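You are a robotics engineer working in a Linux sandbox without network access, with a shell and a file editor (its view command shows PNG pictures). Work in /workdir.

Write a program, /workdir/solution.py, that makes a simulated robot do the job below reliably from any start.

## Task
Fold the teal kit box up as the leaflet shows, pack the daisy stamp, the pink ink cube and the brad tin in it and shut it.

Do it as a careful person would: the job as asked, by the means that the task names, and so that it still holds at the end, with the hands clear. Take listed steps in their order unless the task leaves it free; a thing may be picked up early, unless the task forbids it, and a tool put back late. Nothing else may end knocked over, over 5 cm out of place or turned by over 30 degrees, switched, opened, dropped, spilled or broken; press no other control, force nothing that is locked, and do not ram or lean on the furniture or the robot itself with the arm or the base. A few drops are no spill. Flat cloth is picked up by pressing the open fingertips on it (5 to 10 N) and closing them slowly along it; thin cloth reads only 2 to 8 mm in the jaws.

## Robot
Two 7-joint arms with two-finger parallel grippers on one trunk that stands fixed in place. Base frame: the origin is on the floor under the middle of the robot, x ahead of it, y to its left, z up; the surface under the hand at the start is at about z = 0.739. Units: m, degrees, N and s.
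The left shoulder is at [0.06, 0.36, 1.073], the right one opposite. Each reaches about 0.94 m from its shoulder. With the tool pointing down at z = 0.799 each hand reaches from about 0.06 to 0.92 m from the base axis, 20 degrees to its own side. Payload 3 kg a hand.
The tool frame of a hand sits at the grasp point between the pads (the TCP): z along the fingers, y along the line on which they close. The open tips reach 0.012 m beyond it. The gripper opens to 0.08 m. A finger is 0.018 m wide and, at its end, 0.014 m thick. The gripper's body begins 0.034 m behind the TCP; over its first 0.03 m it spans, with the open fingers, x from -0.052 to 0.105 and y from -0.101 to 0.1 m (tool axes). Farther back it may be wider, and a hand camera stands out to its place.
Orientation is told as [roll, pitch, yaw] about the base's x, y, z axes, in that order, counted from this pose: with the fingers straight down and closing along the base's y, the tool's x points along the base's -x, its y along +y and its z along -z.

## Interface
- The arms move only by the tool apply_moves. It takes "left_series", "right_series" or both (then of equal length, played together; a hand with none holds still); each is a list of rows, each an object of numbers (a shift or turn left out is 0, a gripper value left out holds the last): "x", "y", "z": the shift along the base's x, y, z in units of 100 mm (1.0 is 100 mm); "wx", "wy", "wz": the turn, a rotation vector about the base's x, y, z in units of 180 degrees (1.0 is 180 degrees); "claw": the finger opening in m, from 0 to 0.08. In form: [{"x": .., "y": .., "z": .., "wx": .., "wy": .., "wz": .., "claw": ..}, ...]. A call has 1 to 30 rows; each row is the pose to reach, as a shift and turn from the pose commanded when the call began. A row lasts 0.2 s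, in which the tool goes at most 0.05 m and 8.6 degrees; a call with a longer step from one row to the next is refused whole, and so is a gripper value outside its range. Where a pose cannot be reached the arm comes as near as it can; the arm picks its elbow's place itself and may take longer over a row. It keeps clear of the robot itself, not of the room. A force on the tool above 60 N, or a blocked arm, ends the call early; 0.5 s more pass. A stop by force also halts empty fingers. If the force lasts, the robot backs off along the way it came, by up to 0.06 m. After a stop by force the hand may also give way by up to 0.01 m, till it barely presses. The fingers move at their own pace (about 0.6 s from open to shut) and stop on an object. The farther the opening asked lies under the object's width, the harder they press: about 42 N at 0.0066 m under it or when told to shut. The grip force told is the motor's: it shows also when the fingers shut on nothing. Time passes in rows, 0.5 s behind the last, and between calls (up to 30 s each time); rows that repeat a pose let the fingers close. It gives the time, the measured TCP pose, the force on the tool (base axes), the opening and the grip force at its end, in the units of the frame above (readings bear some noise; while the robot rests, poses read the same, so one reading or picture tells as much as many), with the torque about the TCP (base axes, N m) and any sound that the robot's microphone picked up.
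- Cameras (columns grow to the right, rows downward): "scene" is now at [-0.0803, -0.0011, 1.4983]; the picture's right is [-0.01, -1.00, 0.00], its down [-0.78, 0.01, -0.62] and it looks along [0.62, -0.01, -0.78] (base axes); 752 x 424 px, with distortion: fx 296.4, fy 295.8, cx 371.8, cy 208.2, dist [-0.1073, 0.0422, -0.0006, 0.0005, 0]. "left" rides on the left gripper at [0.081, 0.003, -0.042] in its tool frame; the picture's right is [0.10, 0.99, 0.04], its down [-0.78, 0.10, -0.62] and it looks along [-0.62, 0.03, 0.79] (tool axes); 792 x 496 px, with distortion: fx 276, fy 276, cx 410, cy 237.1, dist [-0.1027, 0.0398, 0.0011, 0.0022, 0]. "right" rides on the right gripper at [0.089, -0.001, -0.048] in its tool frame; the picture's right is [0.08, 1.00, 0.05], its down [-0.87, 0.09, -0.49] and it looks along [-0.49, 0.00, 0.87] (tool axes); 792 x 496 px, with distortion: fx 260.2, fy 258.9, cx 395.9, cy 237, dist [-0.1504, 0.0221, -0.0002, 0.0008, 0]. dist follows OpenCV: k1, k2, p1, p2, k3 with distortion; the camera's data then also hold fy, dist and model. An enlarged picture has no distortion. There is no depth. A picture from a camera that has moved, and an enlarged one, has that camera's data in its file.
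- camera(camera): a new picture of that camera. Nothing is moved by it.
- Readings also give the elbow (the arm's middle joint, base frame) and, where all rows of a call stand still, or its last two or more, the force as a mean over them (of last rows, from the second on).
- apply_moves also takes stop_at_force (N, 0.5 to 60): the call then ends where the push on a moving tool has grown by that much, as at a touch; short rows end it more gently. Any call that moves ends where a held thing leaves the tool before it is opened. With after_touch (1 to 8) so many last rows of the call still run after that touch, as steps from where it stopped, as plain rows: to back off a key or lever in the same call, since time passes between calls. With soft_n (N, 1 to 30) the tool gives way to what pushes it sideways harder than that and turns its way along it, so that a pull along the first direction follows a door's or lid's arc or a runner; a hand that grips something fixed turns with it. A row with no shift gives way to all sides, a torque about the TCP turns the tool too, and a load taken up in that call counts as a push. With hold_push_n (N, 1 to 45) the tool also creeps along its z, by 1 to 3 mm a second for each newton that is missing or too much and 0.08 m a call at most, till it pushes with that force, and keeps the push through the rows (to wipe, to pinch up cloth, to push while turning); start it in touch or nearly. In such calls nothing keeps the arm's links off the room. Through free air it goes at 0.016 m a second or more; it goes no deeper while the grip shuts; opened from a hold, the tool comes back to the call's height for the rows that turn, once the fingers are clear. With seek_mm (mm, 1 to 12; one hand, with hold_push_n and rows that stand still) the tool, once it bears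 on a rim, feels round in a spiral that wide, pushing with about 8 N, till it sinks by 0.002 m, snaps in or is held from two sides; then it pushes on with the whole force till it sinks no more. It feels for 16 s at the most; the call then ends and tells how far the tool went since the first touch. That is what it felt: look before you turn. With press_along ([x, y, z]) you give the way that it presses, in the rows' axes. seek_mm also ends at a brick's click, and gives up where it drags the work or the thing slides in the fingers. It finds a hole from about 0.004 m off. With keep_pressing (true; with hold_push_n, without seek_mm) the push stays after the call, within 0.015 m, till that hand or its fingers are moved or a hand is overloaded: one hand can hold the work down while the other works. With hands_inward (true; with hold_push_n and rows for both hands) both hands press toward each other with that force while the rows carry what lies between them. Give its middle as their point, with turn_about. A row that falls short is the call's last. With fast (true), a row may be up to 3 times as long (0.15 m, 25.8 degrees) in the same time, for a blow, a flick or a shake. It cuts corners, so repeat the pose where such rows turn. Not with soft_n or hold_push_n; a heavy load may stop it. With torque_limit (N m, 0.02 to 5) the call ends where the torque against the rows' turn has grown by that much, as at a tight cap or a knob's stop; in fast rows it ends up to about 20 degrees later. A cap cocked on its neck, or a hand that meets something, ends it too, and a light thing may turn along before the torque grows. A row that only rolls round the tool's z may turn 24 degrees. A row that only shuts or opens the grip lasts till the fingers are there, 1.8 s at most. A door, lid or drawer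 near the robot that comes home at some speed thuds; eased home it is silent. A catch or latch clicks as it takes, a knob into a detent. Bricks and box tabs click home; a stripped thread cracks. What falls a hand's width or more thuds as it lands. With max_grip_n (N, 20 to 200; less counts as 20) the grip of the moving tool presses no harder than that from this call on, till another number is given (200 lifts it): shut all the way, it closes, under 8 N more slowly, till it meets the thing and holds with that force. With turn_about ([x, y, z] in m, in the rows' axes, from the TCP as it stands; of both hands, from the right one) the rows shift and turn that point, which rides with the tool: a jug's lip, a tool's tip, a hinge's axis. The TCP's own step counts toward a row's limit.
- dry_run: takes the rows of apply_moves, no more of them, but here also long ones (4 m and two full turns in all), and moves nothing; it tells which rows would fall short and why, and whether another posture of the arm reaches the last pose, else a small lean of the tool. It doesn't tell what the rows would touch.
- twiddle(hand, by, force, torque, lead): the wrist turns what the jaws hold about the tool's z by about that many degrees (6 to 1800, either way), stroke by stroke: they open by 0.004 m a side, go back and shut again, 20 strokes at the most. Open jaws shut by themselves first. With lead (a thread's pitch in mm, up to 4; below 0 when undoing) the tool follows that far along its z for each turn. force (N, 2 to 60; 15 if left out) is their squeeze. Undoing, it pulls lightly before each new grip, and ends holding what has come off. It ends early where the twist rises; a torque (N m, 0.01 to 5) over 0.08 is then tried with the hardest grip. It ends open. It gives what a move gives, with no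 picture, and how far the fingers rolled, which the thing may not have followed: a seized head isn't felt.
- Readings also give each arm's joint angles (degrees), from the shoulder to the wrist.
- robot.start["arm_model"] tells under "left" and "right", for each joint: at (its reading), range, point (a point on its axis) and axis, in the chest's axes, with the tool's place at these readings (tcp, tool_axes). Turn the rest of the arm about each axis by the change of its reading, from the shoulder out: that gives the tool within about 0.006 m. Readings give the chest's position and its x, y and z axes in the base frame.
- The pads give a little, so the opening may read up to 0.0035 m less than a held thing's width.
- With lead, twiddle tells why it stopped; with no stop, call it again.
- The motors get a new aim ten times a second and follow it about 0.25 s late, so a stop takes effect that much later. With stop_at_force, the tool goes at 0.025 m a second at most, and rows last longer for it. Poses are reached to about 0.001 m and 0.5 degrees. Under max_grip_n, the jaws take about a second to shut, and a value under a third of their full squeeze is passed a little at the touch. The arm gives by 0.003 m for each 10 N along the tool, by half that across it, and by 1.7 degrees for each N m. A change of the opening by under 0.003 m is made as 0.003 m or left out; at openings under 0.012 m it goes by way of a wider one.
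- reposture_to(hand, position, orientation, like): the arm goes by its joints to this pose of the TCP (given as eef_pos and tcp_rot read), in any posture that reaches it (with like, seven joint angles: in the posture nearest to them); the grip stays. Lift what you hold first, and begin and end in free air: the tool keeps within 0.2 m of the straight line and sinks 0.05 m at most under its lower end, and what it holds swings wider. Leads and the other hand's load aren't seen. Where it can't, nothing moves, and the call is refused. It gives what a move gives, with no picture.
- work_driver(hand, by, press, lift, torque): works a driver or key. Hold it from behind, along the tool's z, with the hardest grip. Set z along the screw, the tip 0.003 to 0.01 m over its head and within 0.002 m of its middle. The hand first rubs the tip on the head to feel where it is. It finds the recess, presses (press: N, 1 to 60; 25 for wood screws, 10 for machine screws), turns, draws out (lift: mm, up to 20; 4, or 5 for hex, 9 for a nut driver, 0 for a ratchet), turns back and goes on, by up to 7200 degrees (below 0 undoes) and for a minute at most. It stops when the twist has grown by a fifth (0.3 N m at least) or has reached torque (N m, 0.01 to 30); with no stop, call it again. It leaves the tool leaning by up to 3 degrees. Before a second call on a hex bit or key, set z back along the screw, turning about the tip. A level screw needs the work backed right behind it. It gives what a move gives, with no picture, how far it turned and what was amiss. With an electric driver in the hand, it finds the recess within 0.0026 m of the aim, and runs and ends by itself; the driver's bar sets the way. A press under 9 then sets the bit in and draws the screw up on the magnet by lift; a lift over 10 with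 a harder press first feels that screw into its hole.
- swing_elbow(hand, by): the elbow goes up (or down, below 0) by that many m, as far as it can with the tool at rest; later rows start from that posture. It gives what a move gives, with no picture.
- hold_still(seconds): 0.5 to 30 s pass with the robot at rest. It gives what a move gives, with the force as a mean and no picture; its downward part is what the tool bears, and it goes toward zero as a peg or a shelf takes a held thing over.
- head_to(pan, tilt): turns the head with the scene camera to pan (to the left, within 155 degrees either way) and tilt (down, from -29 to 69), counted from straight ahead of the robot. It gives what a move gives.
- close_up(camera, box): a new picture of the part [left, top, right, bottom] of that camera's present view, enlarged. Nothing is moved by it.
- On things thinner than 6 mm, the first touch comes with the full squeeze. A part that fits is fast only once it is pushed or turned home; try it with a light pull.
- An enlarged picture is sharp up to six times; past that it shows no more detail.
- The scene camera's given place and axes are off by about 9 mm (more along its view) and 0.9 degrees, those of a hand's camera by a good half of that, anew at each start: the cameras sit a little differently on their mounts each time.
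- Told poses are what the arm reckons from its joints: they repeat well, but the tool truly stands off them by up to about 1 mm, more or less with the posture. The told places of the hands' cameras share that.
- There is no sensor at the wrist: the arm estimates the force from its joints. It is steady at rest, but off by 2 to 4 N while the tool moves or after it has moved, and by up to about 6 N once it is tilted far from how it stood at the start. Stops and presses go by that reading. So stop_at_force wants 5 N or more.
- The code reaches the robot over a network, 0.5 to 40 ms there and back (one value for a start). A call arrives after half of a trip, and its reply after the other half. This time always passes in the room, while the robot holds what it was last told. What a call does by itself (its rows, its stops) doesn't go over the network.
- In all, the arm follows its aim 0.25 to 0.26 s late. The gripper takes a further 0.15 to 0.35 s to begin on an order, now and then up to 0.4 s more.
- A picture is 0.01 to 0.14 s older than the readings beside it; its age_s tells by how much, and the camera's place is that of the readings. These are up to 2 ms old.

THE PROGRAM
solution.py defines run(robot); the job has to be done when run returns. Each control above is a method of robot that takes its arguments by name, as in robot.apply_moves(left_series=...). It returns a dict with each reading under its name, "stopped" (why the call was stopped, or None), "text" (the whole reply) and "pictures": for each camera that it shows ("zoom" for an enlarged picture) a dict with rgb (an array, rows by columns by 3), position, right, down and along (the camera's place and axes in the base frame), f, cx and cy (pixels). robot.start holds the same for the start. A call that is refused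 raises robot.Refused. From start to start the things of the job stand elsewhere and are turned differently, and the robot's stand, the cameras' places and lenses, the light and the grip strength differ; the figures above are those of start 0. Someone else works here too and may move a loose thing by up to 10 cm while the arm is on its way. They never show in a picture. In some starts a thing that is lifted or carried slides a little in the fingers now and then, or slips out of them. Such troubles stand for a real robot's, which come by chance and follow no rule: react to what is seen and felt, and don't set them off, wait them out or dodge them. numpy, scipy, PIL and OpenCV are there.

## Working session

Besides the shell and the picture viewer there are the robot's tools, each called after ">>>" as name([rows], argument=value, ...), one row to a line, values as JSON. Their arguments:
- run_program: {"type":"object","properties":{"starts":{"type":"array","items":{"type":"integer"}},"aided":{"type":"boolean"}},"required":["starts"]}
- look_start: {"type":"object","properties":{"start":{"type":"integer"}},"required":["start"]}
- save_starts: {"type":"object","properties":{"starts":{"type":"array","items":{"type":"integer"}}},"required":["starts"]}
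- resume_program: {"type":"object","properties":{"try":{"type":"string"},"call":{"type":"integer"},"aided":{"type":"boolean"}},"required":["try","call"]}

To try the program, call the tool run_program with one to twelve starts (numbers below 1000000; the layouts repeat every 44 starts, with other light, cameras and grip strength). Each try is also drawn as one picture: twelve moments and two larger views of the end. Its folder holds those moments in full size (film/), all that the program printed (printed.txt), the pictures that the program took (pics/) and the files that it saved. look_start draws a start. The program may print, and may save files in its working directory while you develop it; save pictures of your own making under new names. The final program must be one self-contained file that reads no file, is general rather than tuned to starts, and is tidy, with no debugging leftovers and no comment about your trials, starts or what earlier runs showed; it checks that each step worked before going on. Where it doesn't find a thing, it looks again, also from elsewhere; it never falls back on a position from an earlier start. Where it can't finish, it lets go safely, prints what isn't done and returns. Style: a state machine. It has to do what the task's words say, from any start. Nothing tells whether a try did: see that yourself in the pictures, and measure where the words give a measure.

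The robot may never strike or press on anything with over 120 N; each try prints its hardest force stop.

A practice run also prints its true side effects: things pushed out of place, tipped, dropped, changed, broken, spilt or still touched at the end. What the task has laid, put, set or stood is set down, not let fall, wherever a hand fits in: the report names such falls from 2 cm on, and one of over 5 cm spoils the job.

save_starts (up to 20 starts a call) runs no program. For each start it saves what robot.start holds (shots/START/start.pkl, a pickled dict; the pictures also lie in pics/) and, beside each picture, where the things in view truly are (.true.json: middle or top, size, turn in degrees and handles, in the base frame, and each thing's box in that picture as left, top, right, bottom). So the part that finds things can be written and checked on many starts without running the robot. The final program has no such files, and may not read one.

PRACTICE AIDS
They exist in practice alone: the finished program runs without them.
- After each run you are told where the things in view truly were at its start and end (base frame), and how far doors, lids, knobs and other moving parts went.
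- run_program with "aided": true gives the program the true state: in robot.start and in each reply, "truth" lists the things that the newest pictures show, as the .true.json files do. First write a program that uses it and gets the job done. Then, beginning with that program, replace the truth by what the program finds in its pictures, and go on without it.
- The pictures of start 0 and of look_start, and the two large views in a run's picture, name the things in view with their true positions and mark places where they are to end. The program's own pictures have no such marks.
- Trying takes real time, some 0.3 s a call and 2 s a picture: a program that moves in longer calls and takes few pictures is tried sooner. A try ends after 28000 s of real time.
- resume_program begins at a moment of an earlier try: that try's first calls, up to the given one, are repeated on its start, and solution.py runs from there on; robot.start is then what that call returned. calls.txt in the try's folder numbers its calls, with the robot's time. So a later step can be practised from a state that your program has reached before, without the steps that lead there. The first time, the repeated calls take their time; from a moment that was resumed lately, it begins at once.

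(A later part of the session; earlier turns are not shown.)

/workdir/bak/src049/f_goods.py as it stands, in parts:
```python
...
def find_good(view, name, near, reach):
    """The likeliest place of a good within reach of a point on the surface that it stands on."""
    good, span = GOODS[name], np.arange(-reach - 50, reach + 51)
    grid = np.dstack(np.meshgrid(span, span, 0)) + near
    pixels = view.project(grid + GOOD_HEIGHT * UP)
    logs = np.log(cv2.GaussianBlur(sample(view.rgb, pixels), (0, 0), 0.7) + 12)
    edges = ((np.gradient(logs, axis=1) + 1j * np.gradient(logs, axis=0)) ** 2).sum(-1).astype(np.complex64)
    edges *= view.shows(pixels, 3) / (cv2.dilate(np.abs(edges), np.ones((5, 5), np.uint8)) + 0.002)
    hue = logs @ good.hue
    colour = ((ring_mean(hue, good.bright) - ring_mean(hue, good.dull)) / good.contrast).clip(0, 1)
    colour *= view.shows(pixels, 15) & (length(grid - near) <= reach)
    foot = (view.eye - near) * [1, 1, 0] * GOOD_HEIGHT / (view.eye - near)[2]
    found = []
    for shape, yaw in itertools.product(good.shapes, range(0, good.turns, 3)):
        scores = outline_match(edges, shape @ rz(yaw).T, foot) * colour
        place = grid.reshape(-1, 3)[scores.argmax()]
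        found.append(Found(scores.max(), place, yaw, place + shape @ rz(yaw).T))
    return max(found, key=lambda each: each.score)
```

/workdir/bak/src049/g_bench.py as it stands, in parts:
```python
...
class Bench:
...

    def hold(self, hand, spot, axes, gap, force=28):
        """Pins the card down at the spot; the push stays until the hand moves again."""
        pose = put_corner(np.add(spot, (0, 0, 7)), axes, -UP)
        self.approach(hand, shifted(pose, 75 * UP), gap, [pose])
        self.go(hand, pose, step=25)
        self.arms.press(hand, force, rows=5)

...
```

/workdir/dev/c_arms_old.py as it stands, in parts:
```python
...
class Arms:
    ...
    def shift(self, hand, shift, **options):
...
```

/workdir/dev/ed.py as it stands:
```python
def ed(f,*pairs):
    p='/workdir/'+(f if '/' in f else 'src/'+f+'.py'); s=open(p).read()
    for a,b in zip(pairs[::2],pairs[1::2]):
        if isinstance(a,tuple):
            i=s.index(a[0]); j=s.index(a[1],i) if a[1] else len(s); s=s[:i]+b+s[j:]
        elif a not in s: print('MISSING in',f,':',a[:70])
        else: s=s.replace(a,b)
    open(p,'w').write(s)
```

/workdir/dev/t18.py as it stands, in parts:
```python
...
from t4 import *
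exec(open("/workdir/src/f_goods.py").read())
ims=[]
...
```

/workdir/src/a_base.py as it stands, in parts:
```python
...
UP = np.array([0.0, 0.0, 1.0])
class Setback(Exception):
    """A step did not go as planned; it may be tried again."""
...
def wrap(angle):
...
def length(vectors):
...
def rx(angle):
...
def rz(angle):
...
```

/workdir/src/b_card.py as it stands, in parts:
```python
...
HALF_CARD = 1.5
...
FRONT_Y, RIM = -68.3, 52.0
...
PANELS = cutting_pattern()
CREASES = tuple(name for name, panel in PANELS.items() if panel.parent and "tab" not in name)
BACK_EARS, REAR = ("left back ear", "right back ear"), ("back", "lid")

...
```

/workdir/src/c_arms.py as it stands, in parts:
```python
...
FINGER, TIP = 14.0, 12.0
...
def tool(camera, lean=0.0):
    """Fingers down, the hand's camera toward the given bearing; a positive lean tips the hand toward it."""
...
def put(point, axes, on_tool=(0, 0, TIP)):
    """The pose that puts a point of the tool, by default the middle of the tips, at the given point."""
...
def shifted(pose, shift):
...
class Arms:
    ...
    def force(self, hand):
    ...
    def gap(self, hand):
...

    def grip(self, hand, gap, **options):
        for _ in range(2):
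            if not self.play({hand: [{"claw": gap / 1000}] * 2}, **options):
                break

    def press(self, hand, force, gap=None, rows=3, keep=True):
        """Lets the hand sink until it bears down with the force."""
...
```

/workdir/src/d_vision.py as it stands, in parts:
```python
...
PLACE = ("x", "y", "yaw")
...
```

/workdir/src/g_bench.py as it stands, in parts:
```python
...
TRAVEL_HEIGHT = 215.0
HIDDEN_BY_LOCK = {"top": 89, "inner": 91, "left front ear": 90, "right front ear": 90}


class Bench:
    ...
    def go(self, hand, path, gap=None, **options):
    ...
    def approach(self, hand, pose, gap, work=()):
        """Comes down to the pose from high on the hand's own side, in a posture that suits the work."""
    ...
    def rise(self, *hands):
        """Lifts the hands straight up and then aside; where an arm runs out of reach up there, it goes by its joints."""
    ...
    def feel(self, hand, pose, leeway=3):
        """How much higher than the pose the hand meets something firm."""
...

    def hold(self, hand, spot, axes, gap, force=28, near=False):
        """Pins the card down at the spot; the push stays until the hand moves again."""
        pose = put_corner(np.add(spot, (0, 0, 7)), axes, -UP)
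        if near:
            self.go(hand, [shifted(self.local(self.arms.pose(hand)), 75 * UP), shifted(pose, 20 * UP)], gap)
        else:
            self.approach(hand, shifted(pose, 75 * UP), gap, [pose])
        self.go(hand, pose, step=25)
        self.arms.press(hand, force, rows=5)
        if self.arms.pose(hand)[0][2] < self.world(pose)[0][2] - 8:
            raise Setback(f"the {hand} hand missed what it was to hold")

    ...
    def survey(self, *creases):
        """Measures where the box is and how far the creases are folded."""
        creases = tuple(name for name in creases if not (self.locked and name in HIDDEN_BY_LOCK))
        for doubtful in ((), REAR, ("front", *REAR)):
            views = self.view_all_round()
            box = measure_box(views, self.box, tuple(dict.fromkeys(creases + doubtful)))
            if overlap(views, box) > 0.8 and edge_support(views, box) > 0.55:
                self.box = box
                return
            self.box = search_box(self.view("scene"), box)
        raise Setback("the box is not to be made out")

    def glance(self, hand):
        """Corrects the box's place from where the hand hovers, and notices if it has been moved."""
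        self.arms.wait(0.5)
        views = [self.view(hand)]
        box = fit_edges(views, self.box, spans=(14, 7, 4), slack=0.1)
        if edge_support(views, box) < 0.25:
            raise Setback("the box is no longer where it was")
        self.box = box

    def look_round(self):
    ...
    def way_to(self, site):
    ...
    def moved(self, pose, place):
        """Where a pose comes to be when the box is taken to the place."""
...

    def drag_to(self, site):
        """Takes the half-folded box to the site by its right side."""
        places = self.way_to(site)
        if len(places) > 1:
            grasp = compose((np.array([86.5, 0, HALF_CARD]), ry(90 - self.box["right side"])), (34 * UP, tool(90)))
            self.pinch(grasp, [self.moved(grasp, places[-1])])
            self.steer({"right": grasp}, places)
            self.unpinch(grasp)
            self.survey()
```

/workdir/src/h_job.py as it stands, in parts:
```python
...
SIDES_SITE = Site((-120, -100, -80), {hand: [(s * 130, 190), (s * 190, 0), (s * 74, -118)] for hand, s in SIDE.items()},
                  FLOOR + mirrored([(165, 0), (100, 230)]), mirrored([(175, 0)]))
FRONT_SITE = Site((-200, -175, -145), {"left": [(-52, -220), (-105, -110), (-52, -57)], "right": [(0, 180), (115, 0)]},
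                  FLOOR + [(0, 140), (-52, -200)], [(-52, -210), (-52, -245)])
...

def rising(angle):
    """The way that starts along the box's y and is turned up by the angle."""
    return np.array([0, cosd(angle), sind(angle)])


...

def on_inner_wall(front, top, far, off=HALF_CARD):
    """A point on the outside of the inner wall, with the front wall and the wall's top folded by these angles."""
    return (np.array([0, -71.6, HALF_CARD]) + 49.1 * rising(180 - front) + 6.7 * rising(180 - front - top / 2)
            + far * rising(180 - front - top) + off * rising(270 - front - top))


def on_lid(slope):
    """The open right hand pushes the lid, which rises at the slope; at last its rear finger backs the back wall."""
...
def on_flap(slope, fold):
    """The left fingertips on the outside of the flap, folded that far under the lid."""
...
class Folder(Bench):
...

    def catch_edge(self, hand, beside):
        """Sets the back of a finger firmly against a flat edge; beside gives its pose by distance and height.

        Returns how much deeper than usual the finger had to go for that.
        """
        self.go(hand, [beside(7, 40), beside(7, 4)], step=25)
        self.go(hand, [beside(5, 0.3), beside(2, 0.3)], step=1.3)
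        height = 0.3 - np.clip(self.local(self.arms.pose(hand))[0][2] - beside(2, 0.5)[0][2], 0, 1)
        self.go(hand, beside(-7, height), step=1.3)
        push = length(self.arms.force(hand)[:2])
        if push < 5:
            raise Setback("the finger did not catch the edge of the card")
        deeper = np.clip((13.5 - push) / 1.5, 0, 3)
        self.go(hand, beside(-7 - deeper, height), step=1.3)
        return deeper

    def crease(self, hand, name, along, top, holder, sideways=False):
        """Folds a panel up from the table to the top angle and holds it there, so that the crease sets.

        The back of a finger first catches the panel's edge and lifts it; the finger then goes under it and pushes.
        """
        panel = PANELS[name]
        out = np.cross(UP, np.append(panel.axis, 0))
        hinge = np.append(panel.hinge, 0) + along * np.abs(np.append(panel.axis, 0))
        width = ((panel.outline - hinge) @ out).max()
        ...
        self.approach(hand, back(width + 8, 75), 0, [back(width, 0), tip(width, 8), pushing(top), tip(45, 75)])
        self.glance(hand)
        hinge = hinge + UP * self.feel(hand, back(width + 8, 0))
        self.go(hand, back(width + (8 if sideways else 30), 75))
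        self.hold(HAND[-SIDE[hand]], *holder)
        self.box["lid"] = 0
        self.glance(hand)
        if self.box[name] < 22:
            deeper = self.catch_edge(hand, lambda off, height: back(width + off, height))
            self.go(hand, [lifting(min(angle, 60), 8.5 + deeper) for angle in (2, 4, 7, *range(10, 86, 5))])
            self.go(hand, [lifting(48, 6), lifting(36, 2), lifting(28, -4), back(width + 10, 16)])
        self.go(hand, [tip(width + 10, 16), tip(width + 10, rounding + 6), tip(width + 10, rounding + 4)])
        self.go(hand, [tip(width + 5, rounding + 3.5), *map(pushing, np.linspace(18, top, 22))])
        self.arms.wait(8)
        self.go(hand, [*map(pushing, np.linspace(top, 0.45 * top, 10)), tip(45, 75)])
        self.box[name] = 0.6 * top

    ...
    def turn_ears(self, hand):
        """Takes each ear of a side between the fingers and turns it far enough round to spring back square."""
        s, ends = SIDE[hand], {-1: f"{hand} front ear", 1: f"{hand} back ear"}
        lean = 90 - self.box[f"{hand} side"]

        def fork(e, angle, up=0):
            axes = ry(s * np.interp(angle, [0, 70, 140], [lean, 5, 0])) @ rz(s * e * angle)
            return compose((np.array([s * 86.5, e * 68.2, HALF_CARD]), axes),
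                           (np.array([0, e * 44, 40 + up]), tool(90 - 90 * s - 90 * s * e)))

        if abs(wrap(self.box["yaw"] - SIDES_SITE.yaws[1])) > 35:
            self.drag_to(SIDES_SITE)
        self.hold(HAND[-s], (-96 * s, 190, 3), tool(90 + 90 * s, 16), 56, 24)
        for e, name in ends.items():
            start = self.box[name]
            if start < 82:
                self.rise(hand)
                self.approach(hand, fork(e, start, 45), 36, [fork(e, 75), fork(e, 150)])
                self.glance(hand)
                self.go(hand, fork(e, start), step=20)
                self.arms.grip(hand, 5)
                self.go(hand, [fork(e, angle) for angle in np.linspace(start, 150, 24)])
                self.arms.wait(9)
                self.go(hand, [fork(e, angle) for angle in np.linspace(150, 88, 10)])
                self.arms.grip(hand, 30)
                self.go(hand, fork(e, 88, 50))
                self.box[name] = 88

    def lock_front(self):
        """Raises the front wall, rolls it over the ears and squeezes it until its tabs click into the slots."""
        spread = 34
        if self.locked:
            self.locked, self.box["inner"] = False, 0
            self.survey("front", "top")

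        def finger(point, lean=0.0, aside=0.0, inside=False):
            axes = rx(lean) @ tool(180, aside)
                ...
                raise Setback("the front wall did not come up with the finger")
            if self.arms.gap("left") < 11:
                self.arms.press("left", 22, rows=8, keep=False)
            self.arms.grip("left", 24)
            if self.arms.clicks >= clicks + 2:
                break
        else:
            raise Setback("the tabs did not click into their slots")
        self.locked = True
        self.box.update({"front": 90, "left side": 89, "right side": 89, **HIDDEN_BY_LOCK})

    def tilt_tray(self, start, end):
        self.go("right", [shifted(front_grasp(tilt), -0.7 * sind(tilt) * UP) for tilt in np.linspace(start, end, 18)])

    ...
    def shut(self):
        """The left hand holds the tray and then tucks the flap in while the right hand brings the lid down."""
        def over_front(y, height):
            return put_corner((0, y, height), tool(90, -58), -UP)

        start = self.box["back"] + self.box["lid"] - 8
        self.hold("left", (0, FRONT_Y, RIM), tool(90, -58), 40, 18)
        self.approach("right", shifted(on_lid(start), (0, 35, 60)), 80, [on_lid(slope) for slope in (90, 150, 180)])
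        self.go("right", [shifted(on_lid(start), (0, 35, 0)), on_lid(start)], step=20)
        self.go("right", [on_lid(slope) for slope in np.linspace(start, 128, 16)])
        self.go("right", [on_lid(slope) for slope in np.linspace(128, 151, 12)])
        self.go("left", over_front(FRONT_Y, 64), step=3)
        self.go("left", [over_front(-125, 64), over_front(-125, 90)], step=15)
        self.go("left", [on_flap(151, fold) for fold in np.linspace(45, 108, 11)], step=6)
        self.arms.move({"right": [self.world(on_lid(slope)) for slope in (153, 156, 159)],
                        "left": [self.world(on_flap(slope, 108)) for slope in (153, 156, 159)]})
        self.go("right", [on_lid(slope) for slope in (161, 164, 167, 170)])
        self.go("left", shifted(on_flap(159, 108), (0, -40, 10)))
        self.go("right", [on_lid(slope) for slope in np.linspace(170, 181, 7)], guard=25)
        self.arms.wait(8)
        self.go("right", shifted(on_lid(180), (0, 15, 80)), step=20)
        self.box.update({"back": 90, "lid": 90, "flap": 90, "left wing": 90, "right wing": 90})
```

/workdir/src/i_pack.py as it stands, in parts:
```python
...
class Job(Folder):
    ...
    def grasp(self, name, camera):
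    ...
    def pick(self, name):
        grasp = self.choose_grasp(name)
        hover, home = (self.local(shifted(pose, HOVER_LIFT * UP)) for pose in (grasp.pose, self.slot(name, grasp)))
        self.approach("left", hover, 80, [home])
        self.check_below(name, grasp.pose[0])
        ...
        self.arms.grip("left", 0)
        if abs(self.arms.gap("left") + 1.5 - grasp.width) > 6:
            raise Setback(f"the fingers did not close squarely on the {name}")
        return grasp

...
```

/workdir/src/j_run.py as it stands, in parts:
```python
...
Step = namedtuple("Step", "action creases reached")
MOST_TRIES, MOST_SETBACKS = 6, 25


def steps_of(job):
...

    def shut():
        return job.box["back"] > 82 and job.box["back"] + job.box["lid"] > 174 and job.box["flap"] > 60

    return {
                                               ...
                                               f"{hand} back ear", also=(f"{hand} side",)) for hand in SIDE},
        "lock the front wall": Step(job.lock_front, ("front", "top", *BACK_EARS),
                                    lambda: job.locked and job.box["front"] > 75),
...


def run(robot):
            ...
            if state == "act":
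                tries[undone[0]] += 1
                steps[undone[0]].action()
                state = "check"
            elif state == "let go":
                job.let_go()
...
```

```bash
cd /workdir && cp -r src bak/src050 && cd dev && python3 - <<'E'
from ed import ed
ed('h_job.py',
('''    def catch_edge(self''','''    def crease(self'''),
'''    def catch_edge(self, hand, beside):
        """Sets the back of a finger firmly against a flat edge; beside gives its pose by distance and height."""
        self.go(hand, [beside(7, 40), beside(7, 4)], step=25)
        self.go(hand, [beside(5, 0.3), beside(-7, 0.3)], step=1.3)
        if length(self.arms.force(hand)[:2]) < 5:
            raise Setback("the finger did not catch the edge of the card")

''',
'''deeper = self.catch_edge(hand, lambda''','''self.catch_edge(hand, lambda''',
'''8.5 + deeper''','''8.5''',
('''    def lock_front(self''','''        self.locked = True'''),
'''    def lift_front(self):
        """Bends the far end of the front wall up from the table, so that a finger gets under it."""
        def lifting(front, far):
            return front_finger(on_inner_wall(front, min(20, 2 * front), far, 1.2) + ground * UP, front / 8)

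        self.drag_to(FRONT_SITE)
        self.approach("left", front_finger((0, -186, 75)), SPREAD, [front_finger((0, -186, 0))])
        self.glance("left")
        ground = self.feel("left", front_finger((0, -186, 0)))
        self.go("left", front_finger((0, -186, 75)))
        self.hold("right", (0, 135, 3), tool(90, 12), 80)
        self.glance("left")
        self.catch_edge("left", lambda off, height: front_finger((0, -178 - off, ground + height)))
        self.go("left", [lifting(min(front, 30), 42) for front in (0.6, 1.4, *np.arange(2.5, 43, 2.5))])
        self.go("left", [lifting(22, 45), lifting(15, 50), lifting(12, 56), front_finger((0, -188, 25))])
        self.box.update({"front": 2, "top": 9})

    def lock_front(self):
        """Raises the front wall, rolls it over the ears and presses its tabs into the slots.

        Meanwhile the right hand bears on the back ears and draws them together, which brings the sides upright.
        """
        def astride(y, height):
            return put((-50, y, height), tool(180))

        def rolling(front, top, off=HALF_CARD):
            lean = np.clip((front + top - 140) / 3, 0, 15)
            return front_finger(on_inner_wall(front, top, max(42 - 0.15 * front, 36.5), off), max(lean, 3), lean)

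        if self.locked:
            self.locked, self.box["inner"] = False, 0
            self.survey("front", "top")
        self.drag_to(FRONT_SITE, unless_within=35)
        start, rolled = self.box["front"], self.box["top"] + 12
        inside = [front_finger((0, -74, height), 15, 15, inner=True) for height in (36, 14)]
        self.approach("left", front_finger((0, -188, 75)), SPREAD, [inside[-1], astride(-61, 10)])
        self.glance("left")
        self.hold("right", (0, 77, RIM - 1), tool(90, 10), 80, 20)
        self.arms.press("right", 28, gap=72, rows=6)
        if start < 25:
            self.go("left", [front_finger((0, y, z)) for y, z in ((-188, 25), (-188, 8), (-185, 5), (-174, 5))], step=25)
            self.go("left", [rolling(a, max(min(25, 2 * a), 5 + a / 2)) for a in np.linspace(4, 90, 20)])
        else:
            self.go("left", [rolling(start, rolled, off) for off in (40, 15)], step=25)
            self.go("left", [rolling(a, max(rolled, 5 + a / 2)) for a in np.linspace(start, 90, 12)])
        self.go("left", [rolling(90, max(a, rolled)) for a in range(55, 96, 5)])
        self.go("left", inside, step=2)
        self.rise("right")
        self.go("left", astride(-74 + SPREAD / 2, 18), step=3, swing=4)
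        self.go("left", astride(-61, 18), 25)
        self.go("left", astride(-61, 10), step=2)
        clicks = self.arms.clicks
        for height in (10, 3, 10, 3):
            self.go("left", astride(-66, height), 0, step=1)
            self.arms.grip("left", 0)
            if self.arms.gap("left") < 6:
                raise Setback("the front wall did not come up with the finger")
            if self.arms.gap("left") < 11:
                self.arms.grip("left", 0, force=20)
                self.arms.press("left", 42, rows=10, keep=False)
                self.go("left", astride(-66, 8), step=3)
            self.arms.grip("left", 24)
            if self.arms.clicks >= clicks + 2:
                break
        else:
            self.go("left", astride(-50, 25), 60, step=3)
            raise Setback("the tabs did not click into their slots")
''',
'''def on_inner_wall(''','''def front_finger(point, lean=0.0, aside=0.0, inner=False):
    """Puts the left hand's leading fingertip, with its outer or its inner edge, at a point beside the left tab."""
    axes = rx(lean) @ tool(180, aside)
    edge = (-SPREAD / 2 if inner else SPREAD / 2 + FINGER) * np.sign(axes[1, 1])
    return put(np.add(point, (-52, 0, 0)), axes, (5 * (aside > 0), edge, TIP))


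def on_inner_wall(''',
'''

def rising(''','''SPREAD = 34.0


def rising(''',
'''        if abs(wrap(self.box["yaw"] - SIDES_SITE.yaws[1])) > 35:
            self.drag_to(SIDES_SITE)
''','''        self.drag_to(SIDES_SITE, unless_within=35)
''',
'''        start = self.box["back"] + self.box["lid"] - 8
''','''        start, fold = self.box["back"] + self.box["lid"] - 8, min(self.box["flap"], 54) - 16
''',
'''over_front(-125, 90)], step=15)
        self.go("left", [on_flap(151, fold) for fold in np.linspace(45, 108, 11)], step=6)''',
'''shifted(on_flap(151, fold), (0, -45, 8))], step=15)
        self.go("left", [on_flap(151, angle) for angle in np.linspace(fold, 108, 12)], step=6)''',
'''        self.go("right", [on_lid(slope) for slope in (161, 164, 167, 170)])
''','''        if self.go("right", [on_lid(slope) for slope in (161, 164, 167, 170)], guard=18):
            self.go("right", on_lid(145), step=5)
            raise Setback("the flap did not go in")
''')
ed('c_arms.py','''    def grip(self, hand, gap, **options):''','''    def grip(self, hand, gap, force=200):''','''* 2}, **options)''','''* 2}, max_grip_n=force)''')
ed('g_bench.py',
''', force=28, near=False)''',''', force=28)''',
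('''        if near:''','''        self.go(hand, pose, step=25)'''),'''        self.approach(hand, shifted(pose, 75 * UP), gap, [pose])
''',
'''Corrects the box's place from where the hand hovers, and notices if it has been moved.''','''Checks from where the hand hovers that the box is still in its place, and follows a small shift.''',
'''where it was")
        self.box = box''','''where it was")
        if length(np.array([box[key] - self.box[key] for key in PLACE])) > 4:
            self.box = box''',
'''    def drag_to(self, site):
        """Takes the half-folded box to the site by its right side."""
        places = self.way_to(site)
''','''    def drag_to(self, site, unless_within=0):
        """Takes the half-folded box to the site by its right side, unless its turn is within so much of the site's."""
        places = [] if abs(wrap(self.box["yaw"] - site.yaws[1])) < unless_within else self.way_to(site)
''',
'''HIDDEN_BY_LOCK = {"top": 89, "inner": 91, "left front ear": 90, "right front ear": 90}
''','',
'''        creases = tuple(name for name in creases if not (self.locked and name in HIDDEN_BY_LOCK))
''','''        hidden = FRONT_EARS * int(self.box["front"] > 25) + ("top",) * self.locked
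        creases = tuple(name for name in creases if name not in hidden)
''')
ed('h_job.py','''        self.box.update({"front": 90, "left side": 89, "right side": 89, **HIDDEN_BY_LOCK})''',
'''        self.box.update({"top": 86, "inner": 94, "left side": 89, "right side": 89})
        self.box.update(dict.fromkeys(("front", *FRONT_EARS), 90))''')
ed('b_card.py','''CREASES = tuple(name for name, panel in PANELS.items() if panel.parent and "tab" not in name)
BACK_EARS, REAR = ("left back ear", "right back ear"), ("back", "lid")''','''FRONT_EARS, BACK_EARS = ("left front ear", "right front ear"), ("left back ear", "right back ear")
REAR = ("back", "lid")''')
ed('f_goods.py','place + shape @ rz(yaw).T))','place + good.shapes[-1] @ rz(yaw).T))',
'''The likeliest place of a good within reach of a point on the surface that it stands on.''','''The likeliest place of a good within reach of a point on the surface under it, with its largest outline.''')
ed('i_pack.py','''if abs(self.arms.gap("left") + 1.5 - grasp.width) > 6:''','''if not -14 < self.arms.gap("left") - grasp.width < 2:''')
ed('j_run.py',
'''        "lock the front wall"''','''        "lift the front edge": Step(job.lift_front, ("front", "top"), lifted),
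        "lock the front wall"''',
'''    def shut():''','''    def lifted():
        return job.box["front"] > 25 or on_inner_wall(job.box["front"], job.box["top"], 50)[2] > 9

    def shut():''',
'''MOST_TRIES, MOST_SETBACKS = 6, 25
''','''MOST_TRIES, MOST_SETBACKS = 6, 25
NO_WAY_BACK = ("turn the left ears in", "raise the back wall", "pack the daisy stamp")
''',
'''                tries[undone[0]] += 1
''','''                tries[undone[0]] += 1
                if undone[0] in NO_WAY_BACK:
                    steps = dict(itertools.dropwhile(lambda step: step[0] != undone[0], steps.items()))
''')
E
cd ..; ./b.sh; grep -n CREASES dev/*.py | head; sed -n 1,200p dev/mock2.py | head -120
```

```text
"""ideal-perception dry run of the real program: python3 dev/mock2.py [plan] N..."""
import sys; sys.path.insert(0,'/workdir/dev')
import mock as M, numpy as np, pickle, glob, traceback
from u import truth
G={}; exec(compile(''.join(open(f).read() for f in sorted(glob.glob('/workdir/src/*.py'))),'solution','exec'),G)
ROOMS=pickle.load(open('/workdir/dev/rooms.pkl','rb')); PLAN='plan' in sys.argv
def ik(s,q,p,R,n=10):
    q=q.copy(); mid=s.rng.mean(1); half=(s.rng[:,1]-s.rng[:,0])/2
    for i in range(n):
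        p1,R1,P,A=s.fk(q); e=np.r_[p-p1,.3*M.Rot.from_matrix(R@R1.T).as_rotvec()]
        if np.linalg.norm(e)<2e-4: break
        J=np.r_[np.cross(A,p1-P).T,.3*A.T]; Ji=J.T@np.linalg.inv(J@J.T+1e-4*np.eye(6))
        stuck=(np.abs(q-mid)>half-.01)&((Ji@e)*(q-mid)>0); J=J*~stuck; Ji=J.T@np.linalg.inv(J@J.T+1e-4*np.eye(6))
        d=Ji@e+(np.eye(7)-Ji@J)@(-.1*((q-mid)/half)**31)*(i<2); q=np.clip(q+d*min(1,.4/np.abs(d).max()),s.rng[:,0],s.rng[:,1])
    return q,np.linalg.norm(e)*1000
M.Arm.ik=ik
class Mock(M.Mock):
    def play(s,rows):
        s.n+=1; W=s.worst; where='>'.join(f'{f.name[:9]}:{f.lineno}' for f in traceback.extract_stack() if f.filename=='solution' and (f.name in vars(G['Job']) or f.name in vars(G['Folder']) or f.name in vars(G['Bench'])) and f.name!='go')
        def note(k,v,t): W[k]=min(W.get(k,(1e9,'')),(round(float(v)),t+' '+where))
        for i,row in enumerate(rows):
            for h,(p,R,g) in row.items():
                s.cmd[h]=(p,R); s.g[h]=s.g[h] if g is None else max(g,.007)
                if PLAN: continue
                s.q[h],e=s.arm[h].ik(s.q[h],p,R); note('err',-e,h)
                m=np.degrees(np.minimum(s.q[h]-s.arm[h].rng[:,0],s.arm[h].rng[:,1]-s.q[h])); note('joint',m.min(),f'{h[0]}J{m.argmin()+1}')
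            if PLAN or (len(rows)-1-i)%5: continue
            sh={h:M.shape(s.arm[h],s.q[h],s.g[h]) for h in s.arm}
            if np.linalg.norm(sh['left'][1]-sh['right'][1])<380: note('clear',*M.clear(sh['left'],sh['right'],False)); note('link',*M.clear(sh['left'],sh['right'],True))
            for h in sh:
                for n,pts,r in sh[h][0]:
                    if n not in('f1','f2'): note('low',pts[:,2].min()-r-s.z,h[0]+n)
                    note('elbw' if n in('elb','up','fore') else 'wall',G['inside_by'](pts[:,:2]@[1,1j],[s.room['end']]).min()-r+45,h[0]+n)
                    lo=pts[pts[:,2]-r<s.z+250]
                    if len(lo): note('leaf',(G['inside_by'](lo[:,:2]@[1,1j],[s.room['leaflet']])+.25*(lo[:,2]-s.z)).min()-r,h[0]+n)
        s.t+=.2*len(rows)+.5
        if 'v' in sys.argv and not PLAN: print(where[-28:],*[h[0]+str(np.round(1000*s.cmd[h][0]).astype(int))+str(np.degrees(s.q[h]).astype(int)) for h in rows[0]])
        return s.read()
    def apply_moves(s,**k):
        r=M.Mock.apply_moves(s,**k)
        if 'hold_push_n' in k:
            for h in s.arm:
                if h+'_series' in k: r[h+'_ft_force']=[0,0,k['hold_push_n']]; r[h+'_eef_pos'][2]-=.003; s.cmd[h]=(s.cmd[h][0]-[0,0,.003+.00033*k['hold_push_n']],s.cmd[h][1]); r['text']='heard: click, click'
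        return r
    def reposture_to(s,hand,position,orientation,like):
        R=M.Rot.from_euler('xyz',orientation,degrees=True).as_matrix()@M.R0; s.q[hand]=np.radians(like); s.t+=2
        return s.play([{hand:(np.array(position),R,None)}])
ONLY=[a[1:] for a in sys.argv if a[0]=='=']
LIM=dict(err=-1,joint=6,clear=10,link=26,low=10,wall=25,elbw=60,leaf=10)
for n in [int(a) for a in sys.argv[1:] if a.isdigit()]:
    m=Mock(n); m.room=ROOMS[n]; job=G['Job'](m); job.box=dict(m.room['box']); T=job.table=G['Table'].__new__(G['Table']); vars(T).update(m.room); T.things=[T.board]; job.arms.wall=T.wall=(T.end[0],T.end[1]+30)
    job.glance=lambda h:None; job.close_up=job.view=lambda *a:None; job.survey=lambda *a:job.view_all_round()
    def catch(*a,f=job.catch_edge):
        try: f(*a)
        except G['Setback']: pass
        return 0
    job.catch_edge=catch; out=[]; way=T.way_to
    def way_to(site,box,sh):
        P=way(site,box,sh); p=P[-1] if len(P) else np.array([box[k] for k in('x','y','yaw')]); pl=G['placed']; fp=G['footprint'](box)
        t=f"({p[0]:.0f},{p[1]:.0f},{p[2]:.0f})"; r=max(np.abs(pl(w,p)-sh[h][:2]@[1,1j]).max() for h,w in site.wrists.items())
        c=T.clearance(pl(np.r_[fp,site.sweep],p)).min(); su=G['inside_by'](pl(site.support,p),[T.front,T.end]).min(); pc=T.clearance(pl(fp,P[2:])).min() if len(P)>2 else 99
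        t+=f'r{r:.0f}'*int(r>735)+f'c{c:.0f}'*int(c<18)+f's{su:.0f}'*int(su<10)+f'p{pc:.0f}'*int(pc<8)
        if not out or out[-1].split(')')[0]!=t.split(')')[0]: out.append(t)
        return P
    T.way_to=way_to; bad=[]; m.worst={}; job.survey()
    for name,st in G['steps_of'](job).items():
        if 'find' in name or 'pack' in name: continue
        m.worst={}; PLAN='plan' in sys.argv or bool(ONLY) and not any(o in name for o in ONLY)
        try: st.action(); job.survey()
        except G['Setback'] as e: bad.append(f'   {name} SETBACK {e}')
        bad+=[f'   {name}: {k} {v[0]} {v[1]}' for k,v in m.worst.items() if v[0]<LIM[k]]
    if bad or not ONLY: print(n,*out,'' if PLAN else f'calls {m.n} t {m.t:.0f}'); [print(b) for b in bad]Traceback (most recent call last):
  File "<stdin>", line 2, in <module>
  File "/workdir/dev/ed.py", line 2, in ed
    p='/workdir/'+(f if '/' in f else 'src/'+f+'.py'); s=open(p).read()
                                                         ~~~~^^^
FileNotFoundError: [Errno 2] No such file or directory: '/workdir/src/h_job.py.py'
```

```bash
cd /workdir/dev && sed -i "s#'src/'+f+'.py'#'src/'+f.replace('.py','')+'.py'#" ed.py; cat ed.py; ls -t /tmp/bash_jobs.$UID | head -3 | while read d; do ls /tmp/bash_jobs.$UID/$d; done
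```

```text
def ed(f,*pairs):
    p='/workdir/'+(f if '/' in f else 'src/'+f.replace('.py','')+'.py'); s=open(p).read()
    for a,b in zip(pairs[::2],pairs[1::2]):
        if isinstance(a,tuple):
            i=s.index(a[0]); j=s.index(a[1],i) if a[1] else len(s); s=s[:i]+b+s[j:]
        elif a not in s: print('MISSING in',f,':',a[:70])
        else: s=s.replace(a,b)
    open(p,'w').write(s)
pid
stderr
stdout
waiter
```

```bash
cd /workdir/dev && cat > /tmp/e1.py <<'E'
from ed import ed
ed('h_job',
('''    def catch_edge(self''','''    def crease(self'''),
'''    def catch_edge(self, hand, beside):
        """Sets the back of a finger firmly against a flat edge; beside gives its pose by distance and height."""
        self.go(hand, [beside(7, 40), beside(7, 4)], step=25)
        self.go(hand, [beside(5, 0.3), beside(-7, 0.3)], step=1.3)
        if length(self.arms.force(hand)[:2]) < 5:
            raise Setback("the finger did not catch the edge of the card")

''',
'''deeper = self.catch_edge(hand, lambda''','''self.catch_edge(hand, lambda''',
'''8.5 + deeper''','''8.5''',
('''    def lock_front(self''','''    def tilt_tray'''),
'''    def lift_front(self):
        """Bends the far end of the front wall up from the table, so that a finger gets under it."""
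        def lifting(front, far):
            return front_finger(on_inner_wall(front, min(20, 2 * front), far, 1.2) + ground * UP, front / 8)

        self.drag_to(FRONT_SITE)
        self.approach("left", front_finger((0, -186, 75)), SPREAD, [front_finger((0, -186, 0))])
        self.glance("left")
        ground = self.feel("left", front_finger((0, -186, 0)))
        self.go("left", front_finger((0, -186, 75)))
        self.hold("right", (0, 135, 3), tool(90, 12), 80)
        self.glance("left")
        self.catch_edge("left", lambda off, height: front_finger((0, -178 - off, ground + height)))
        self.go("left", [lifting(min(front, 30), 42) for front in (0.6, 1.4, *np.arange(2.5, 43, 2.5))])
        self.go("left", [lifting(22, 45), lifting(15, 50), lifting(12, 56), front_finger((0, -188, 25))])
        self.box.update({"front": 2, "top": 9})

    def lock_front(self):
        """Raises the front wall, rolls it over the ears and presses its tabs into the slots.

        Meanwhile the right hand bears on the back ears and draws them together, which brings the sides upright.
        """
        def astride(y, height):
            return put((-50, y, height), tool(180))

        def rolling(front, top, off=HALF_CARD):
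            lean = np.clip((front + top - 140) / 3, 0, 15)
            return front_finger(on_inner_wall(front, top, max(42 - 0.15 * front, 36.5), off), max(lean, 3), lean)

        if self.locked:
            self.locked, self.box["inner"] = False, 0
            self.survey("front", "top")
        self.drag_to(FRONT_SITE)
        start, rolled = self.box["front"], self.box["top"] + 12
        inside = [front_finger((0, -74, height), 15, 15, inner=True) for height in (36, 14)]
        self.approach("left", front_finger((0, -188, 75)), SPREAD, [inside[-1], astride(-61, 10)])
        self.glance("left")
        self.hold("right", (0, 77, RIM - 1), tool(90, 10), 80, 20)
        self.arms.press("right", 28, gap=72, rows=6)
        if start < 25:
            self.go("left", [front_finger((0, *yz)) for yz in ((-188, 25), (-188, 8), (-185, 5), (-174, 5))], step=25)
            self.go("left", [rolling(a, max(min(25, 2 * a), 5 + a / 2)) for a in np.linspace(4, 90, 20)])
        else:
            self.go("left", [rolling(start, rolled, off) for off in (40, 15)], step=25)
            self.go("left", [rolling(a, max(rolled, 5 + a / 2)) for a in np.linspace(start, 90, 12)])
        self.go("left", [rolling(90, max(a, rolled)) for a in range(55, 96, 5)])
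        self.go("left", inside, step=2)
        self.rise("right")
        self.go("left", astride(-74 + SPREAD / 2, 18), step=3, swing=4)
        self.go("left", astride(-61, 18), 25)
        self.go("left", astride(-61, 10), step=2)
        clicks = self.arms.clicks
        for height in (10, 3, 10, 3):
            self.go("left", astride(-66, height), 0, step=1)
            self.arms.grip("left", 0)
            if self.arms.gap("left") < 6:
                raise Setback("the front wall did not come up with the finger")
            if self.arms.gap("left") < 11:
                self.arms.grip("left", 0, force=20)
                self.arms.press("left", 42, rows=10, keep=False)
                self.go("left", astride(-66, 8), step=3)
            self.arms.grip("left", 24)
            if self.arms.clicks >= clicks + 2:
                break
        else:
            self.go("left", astride(-50, 25), 60, step=3)
            raise Setback("the tabs did not click into their slots")
        self.locked = True
        self.box.update({"top": 86, "inner": 94, "left side": 89, "right side": 89})
        self.box.update(dict.fromkeys(("front", *FRONT_EARS), 90))

''',
'''def on_inner_wall(''','''def front_finger(point, lean=0.0, aside=0.0, inner=False):
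    """Puts the outer or the inner edge of the left hand's leading fingertip at a point, in line with the left tab."""
    axes = rx(lean) @ tool(180, aside)
    edge = (-SPREAD / 2 if inner else SPREAD / 2 + FINGER) * np.sign(axes[1, 1])
    return put(np.add(point, (-52, 0, 0)), axes, (5 * (aside > 0), edge, TIP))


def on_inner_wall(''',
'''

def rising(''','''SPREAD = 34.0


def rising(''',
'''        start = self.box["back"] + self.box["lid"] - 8
''','''        start, fold = self.box["back"] + self.box["lid"] - 8, min(self.box["flap"], 54) - 16
''',
'''over_front(-125, 90)], step=15)
        self.go("left", [on_flap(151, fold) for fold in np.linspace(45, 108, 11)], step=6)''',
'''shifted(on_flap(151, fold), (0, -45, 8))], step=15)
        self.go("left", [on_flap(151, angle) for angle in np.linspace(fold, 108, 12)], step=6)''',
'''        self.go("right", [on_lid(slope) for slope in (161, 164, 167, 170)])
''','''        if self.go("right", [on_lid(slope) for slope in (161, 164, 167, 170)], guard=18):
            self.go("right", on_lid(145), step=5)
            raise Setback("the flap did not go in")
''')
ed('c_arms','''    def grip(self, hand, gap, **options):''','''    def grip(self, hand, gap, force=200):''','''* 2}, **options)''','''* 2}, max_grip_n=force)''')
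ed('g_bench',
''', force=28, near=False)''',''', force=28)''',
('''        if near:''','''        self.go(hand, pose, step=25)'''),'''        self.approach(hand, shifted(pose, 75 * UP), gap, [pose])
''',
'''Corrects the box's place from where the hand hovers, and notices if it has been moved.''','''Checks from where the hand hovers that the box is still in its place, and follows a small shift.''',
'''where it was")
        self.box = box''','''where it was")
        if length([box[key] - self.box[key] for key in PLACE]) > 4:
            self.box = box''',
'''HIDDEN_BY_LOCK = {"top": 89, "inner": 91, "left front ear": 90, "right front ear": 90}
''','',
'''        creases = tuple(name for name in creases if not (self.locked and name in HIDDEN_BY_LOCK))
''','''        hidden = FRONT_EARS * int(self.box["front"] > 25) + ("top",) * self.locked
        creases = tuple(name for name in creases if name not in hidden)
''')
ed('b_card','''CREASES = tuple(name for name, panel in PANELS.items() if panel.parent and "tab" not in name)
BACK_EARS, REAR = ("left back ear", "right back ear"), ("back", "lid")''','''FRONT_EARS, BACK_EARS = ("left front ear", "right front ear"), ("left back ear", "right back ear")
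REAR = ("back", "lid")''')
ed('f_goods','place + shape @ rz(yaw).T))','place + good.shapes[-1] @ rz(yaw).T))',
'''The likeliest place of a good within reach of a point on the surface that it stands on.''','''The likeliest place of a good within reach of a point on the surface under it, with its largest outline.''')
ed('i_pack','''if abs(self.arms.gap("left") + 1.5 - grasp.width) > 6:''','''if not -14 < self.arms.gap("left") - grasp.width < 2:''')
ed('j_run',
'''        "lock the front wall"''','''        "lift the front edge": Step(job.lift_front, ("front", "top"), lifted),
        "lock the front wall"''',
'''    def shut():''','''    def lifted():
        return job.box["front"] > 25 or on_inner_wall(job.box["front"], job.box["top"], 50)[2] > 9

    def shut():''',
'''MOST_TRIES, MOST_SETBACKS = 6, 25
''','''MOST_TRIES, MOST_SETBACKS = 6, 25
NO_WAY_BACK = ("turn the left ears in", "raise the back wall", "pack the daisy stamp")
''',
'''                tries[undone[0]] += 1
''','''                tries[undone[0]] += 1
                if undone[0] in NO_WAY_BACK:
                    steps = dict(itertools.dropwhile(lambda step: step[0] != undone[0], steps.items()))
''')
E
PYTHONPATH=. python3 /tmp/e1.py; cd ..; ./b.sh; OMP_NUM_THREADS=1 timeout 500 python3 dev/mock2.py =front =shut 0 5 12 19 2 3
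```

```text
19 (445,-105,-85) (460,-135,-180) (460,-135,-135) (370,-75,-105) (475,-75,-180) calls 310 t 663
   lift the front edge: joint 1 rJ1 lift_fron:1230>drag_to:1076>view_all_:966>rise:901
```

```bash
cd /workdir; ./b.sh dev "cheat=0"
```

```text
(no output)
```

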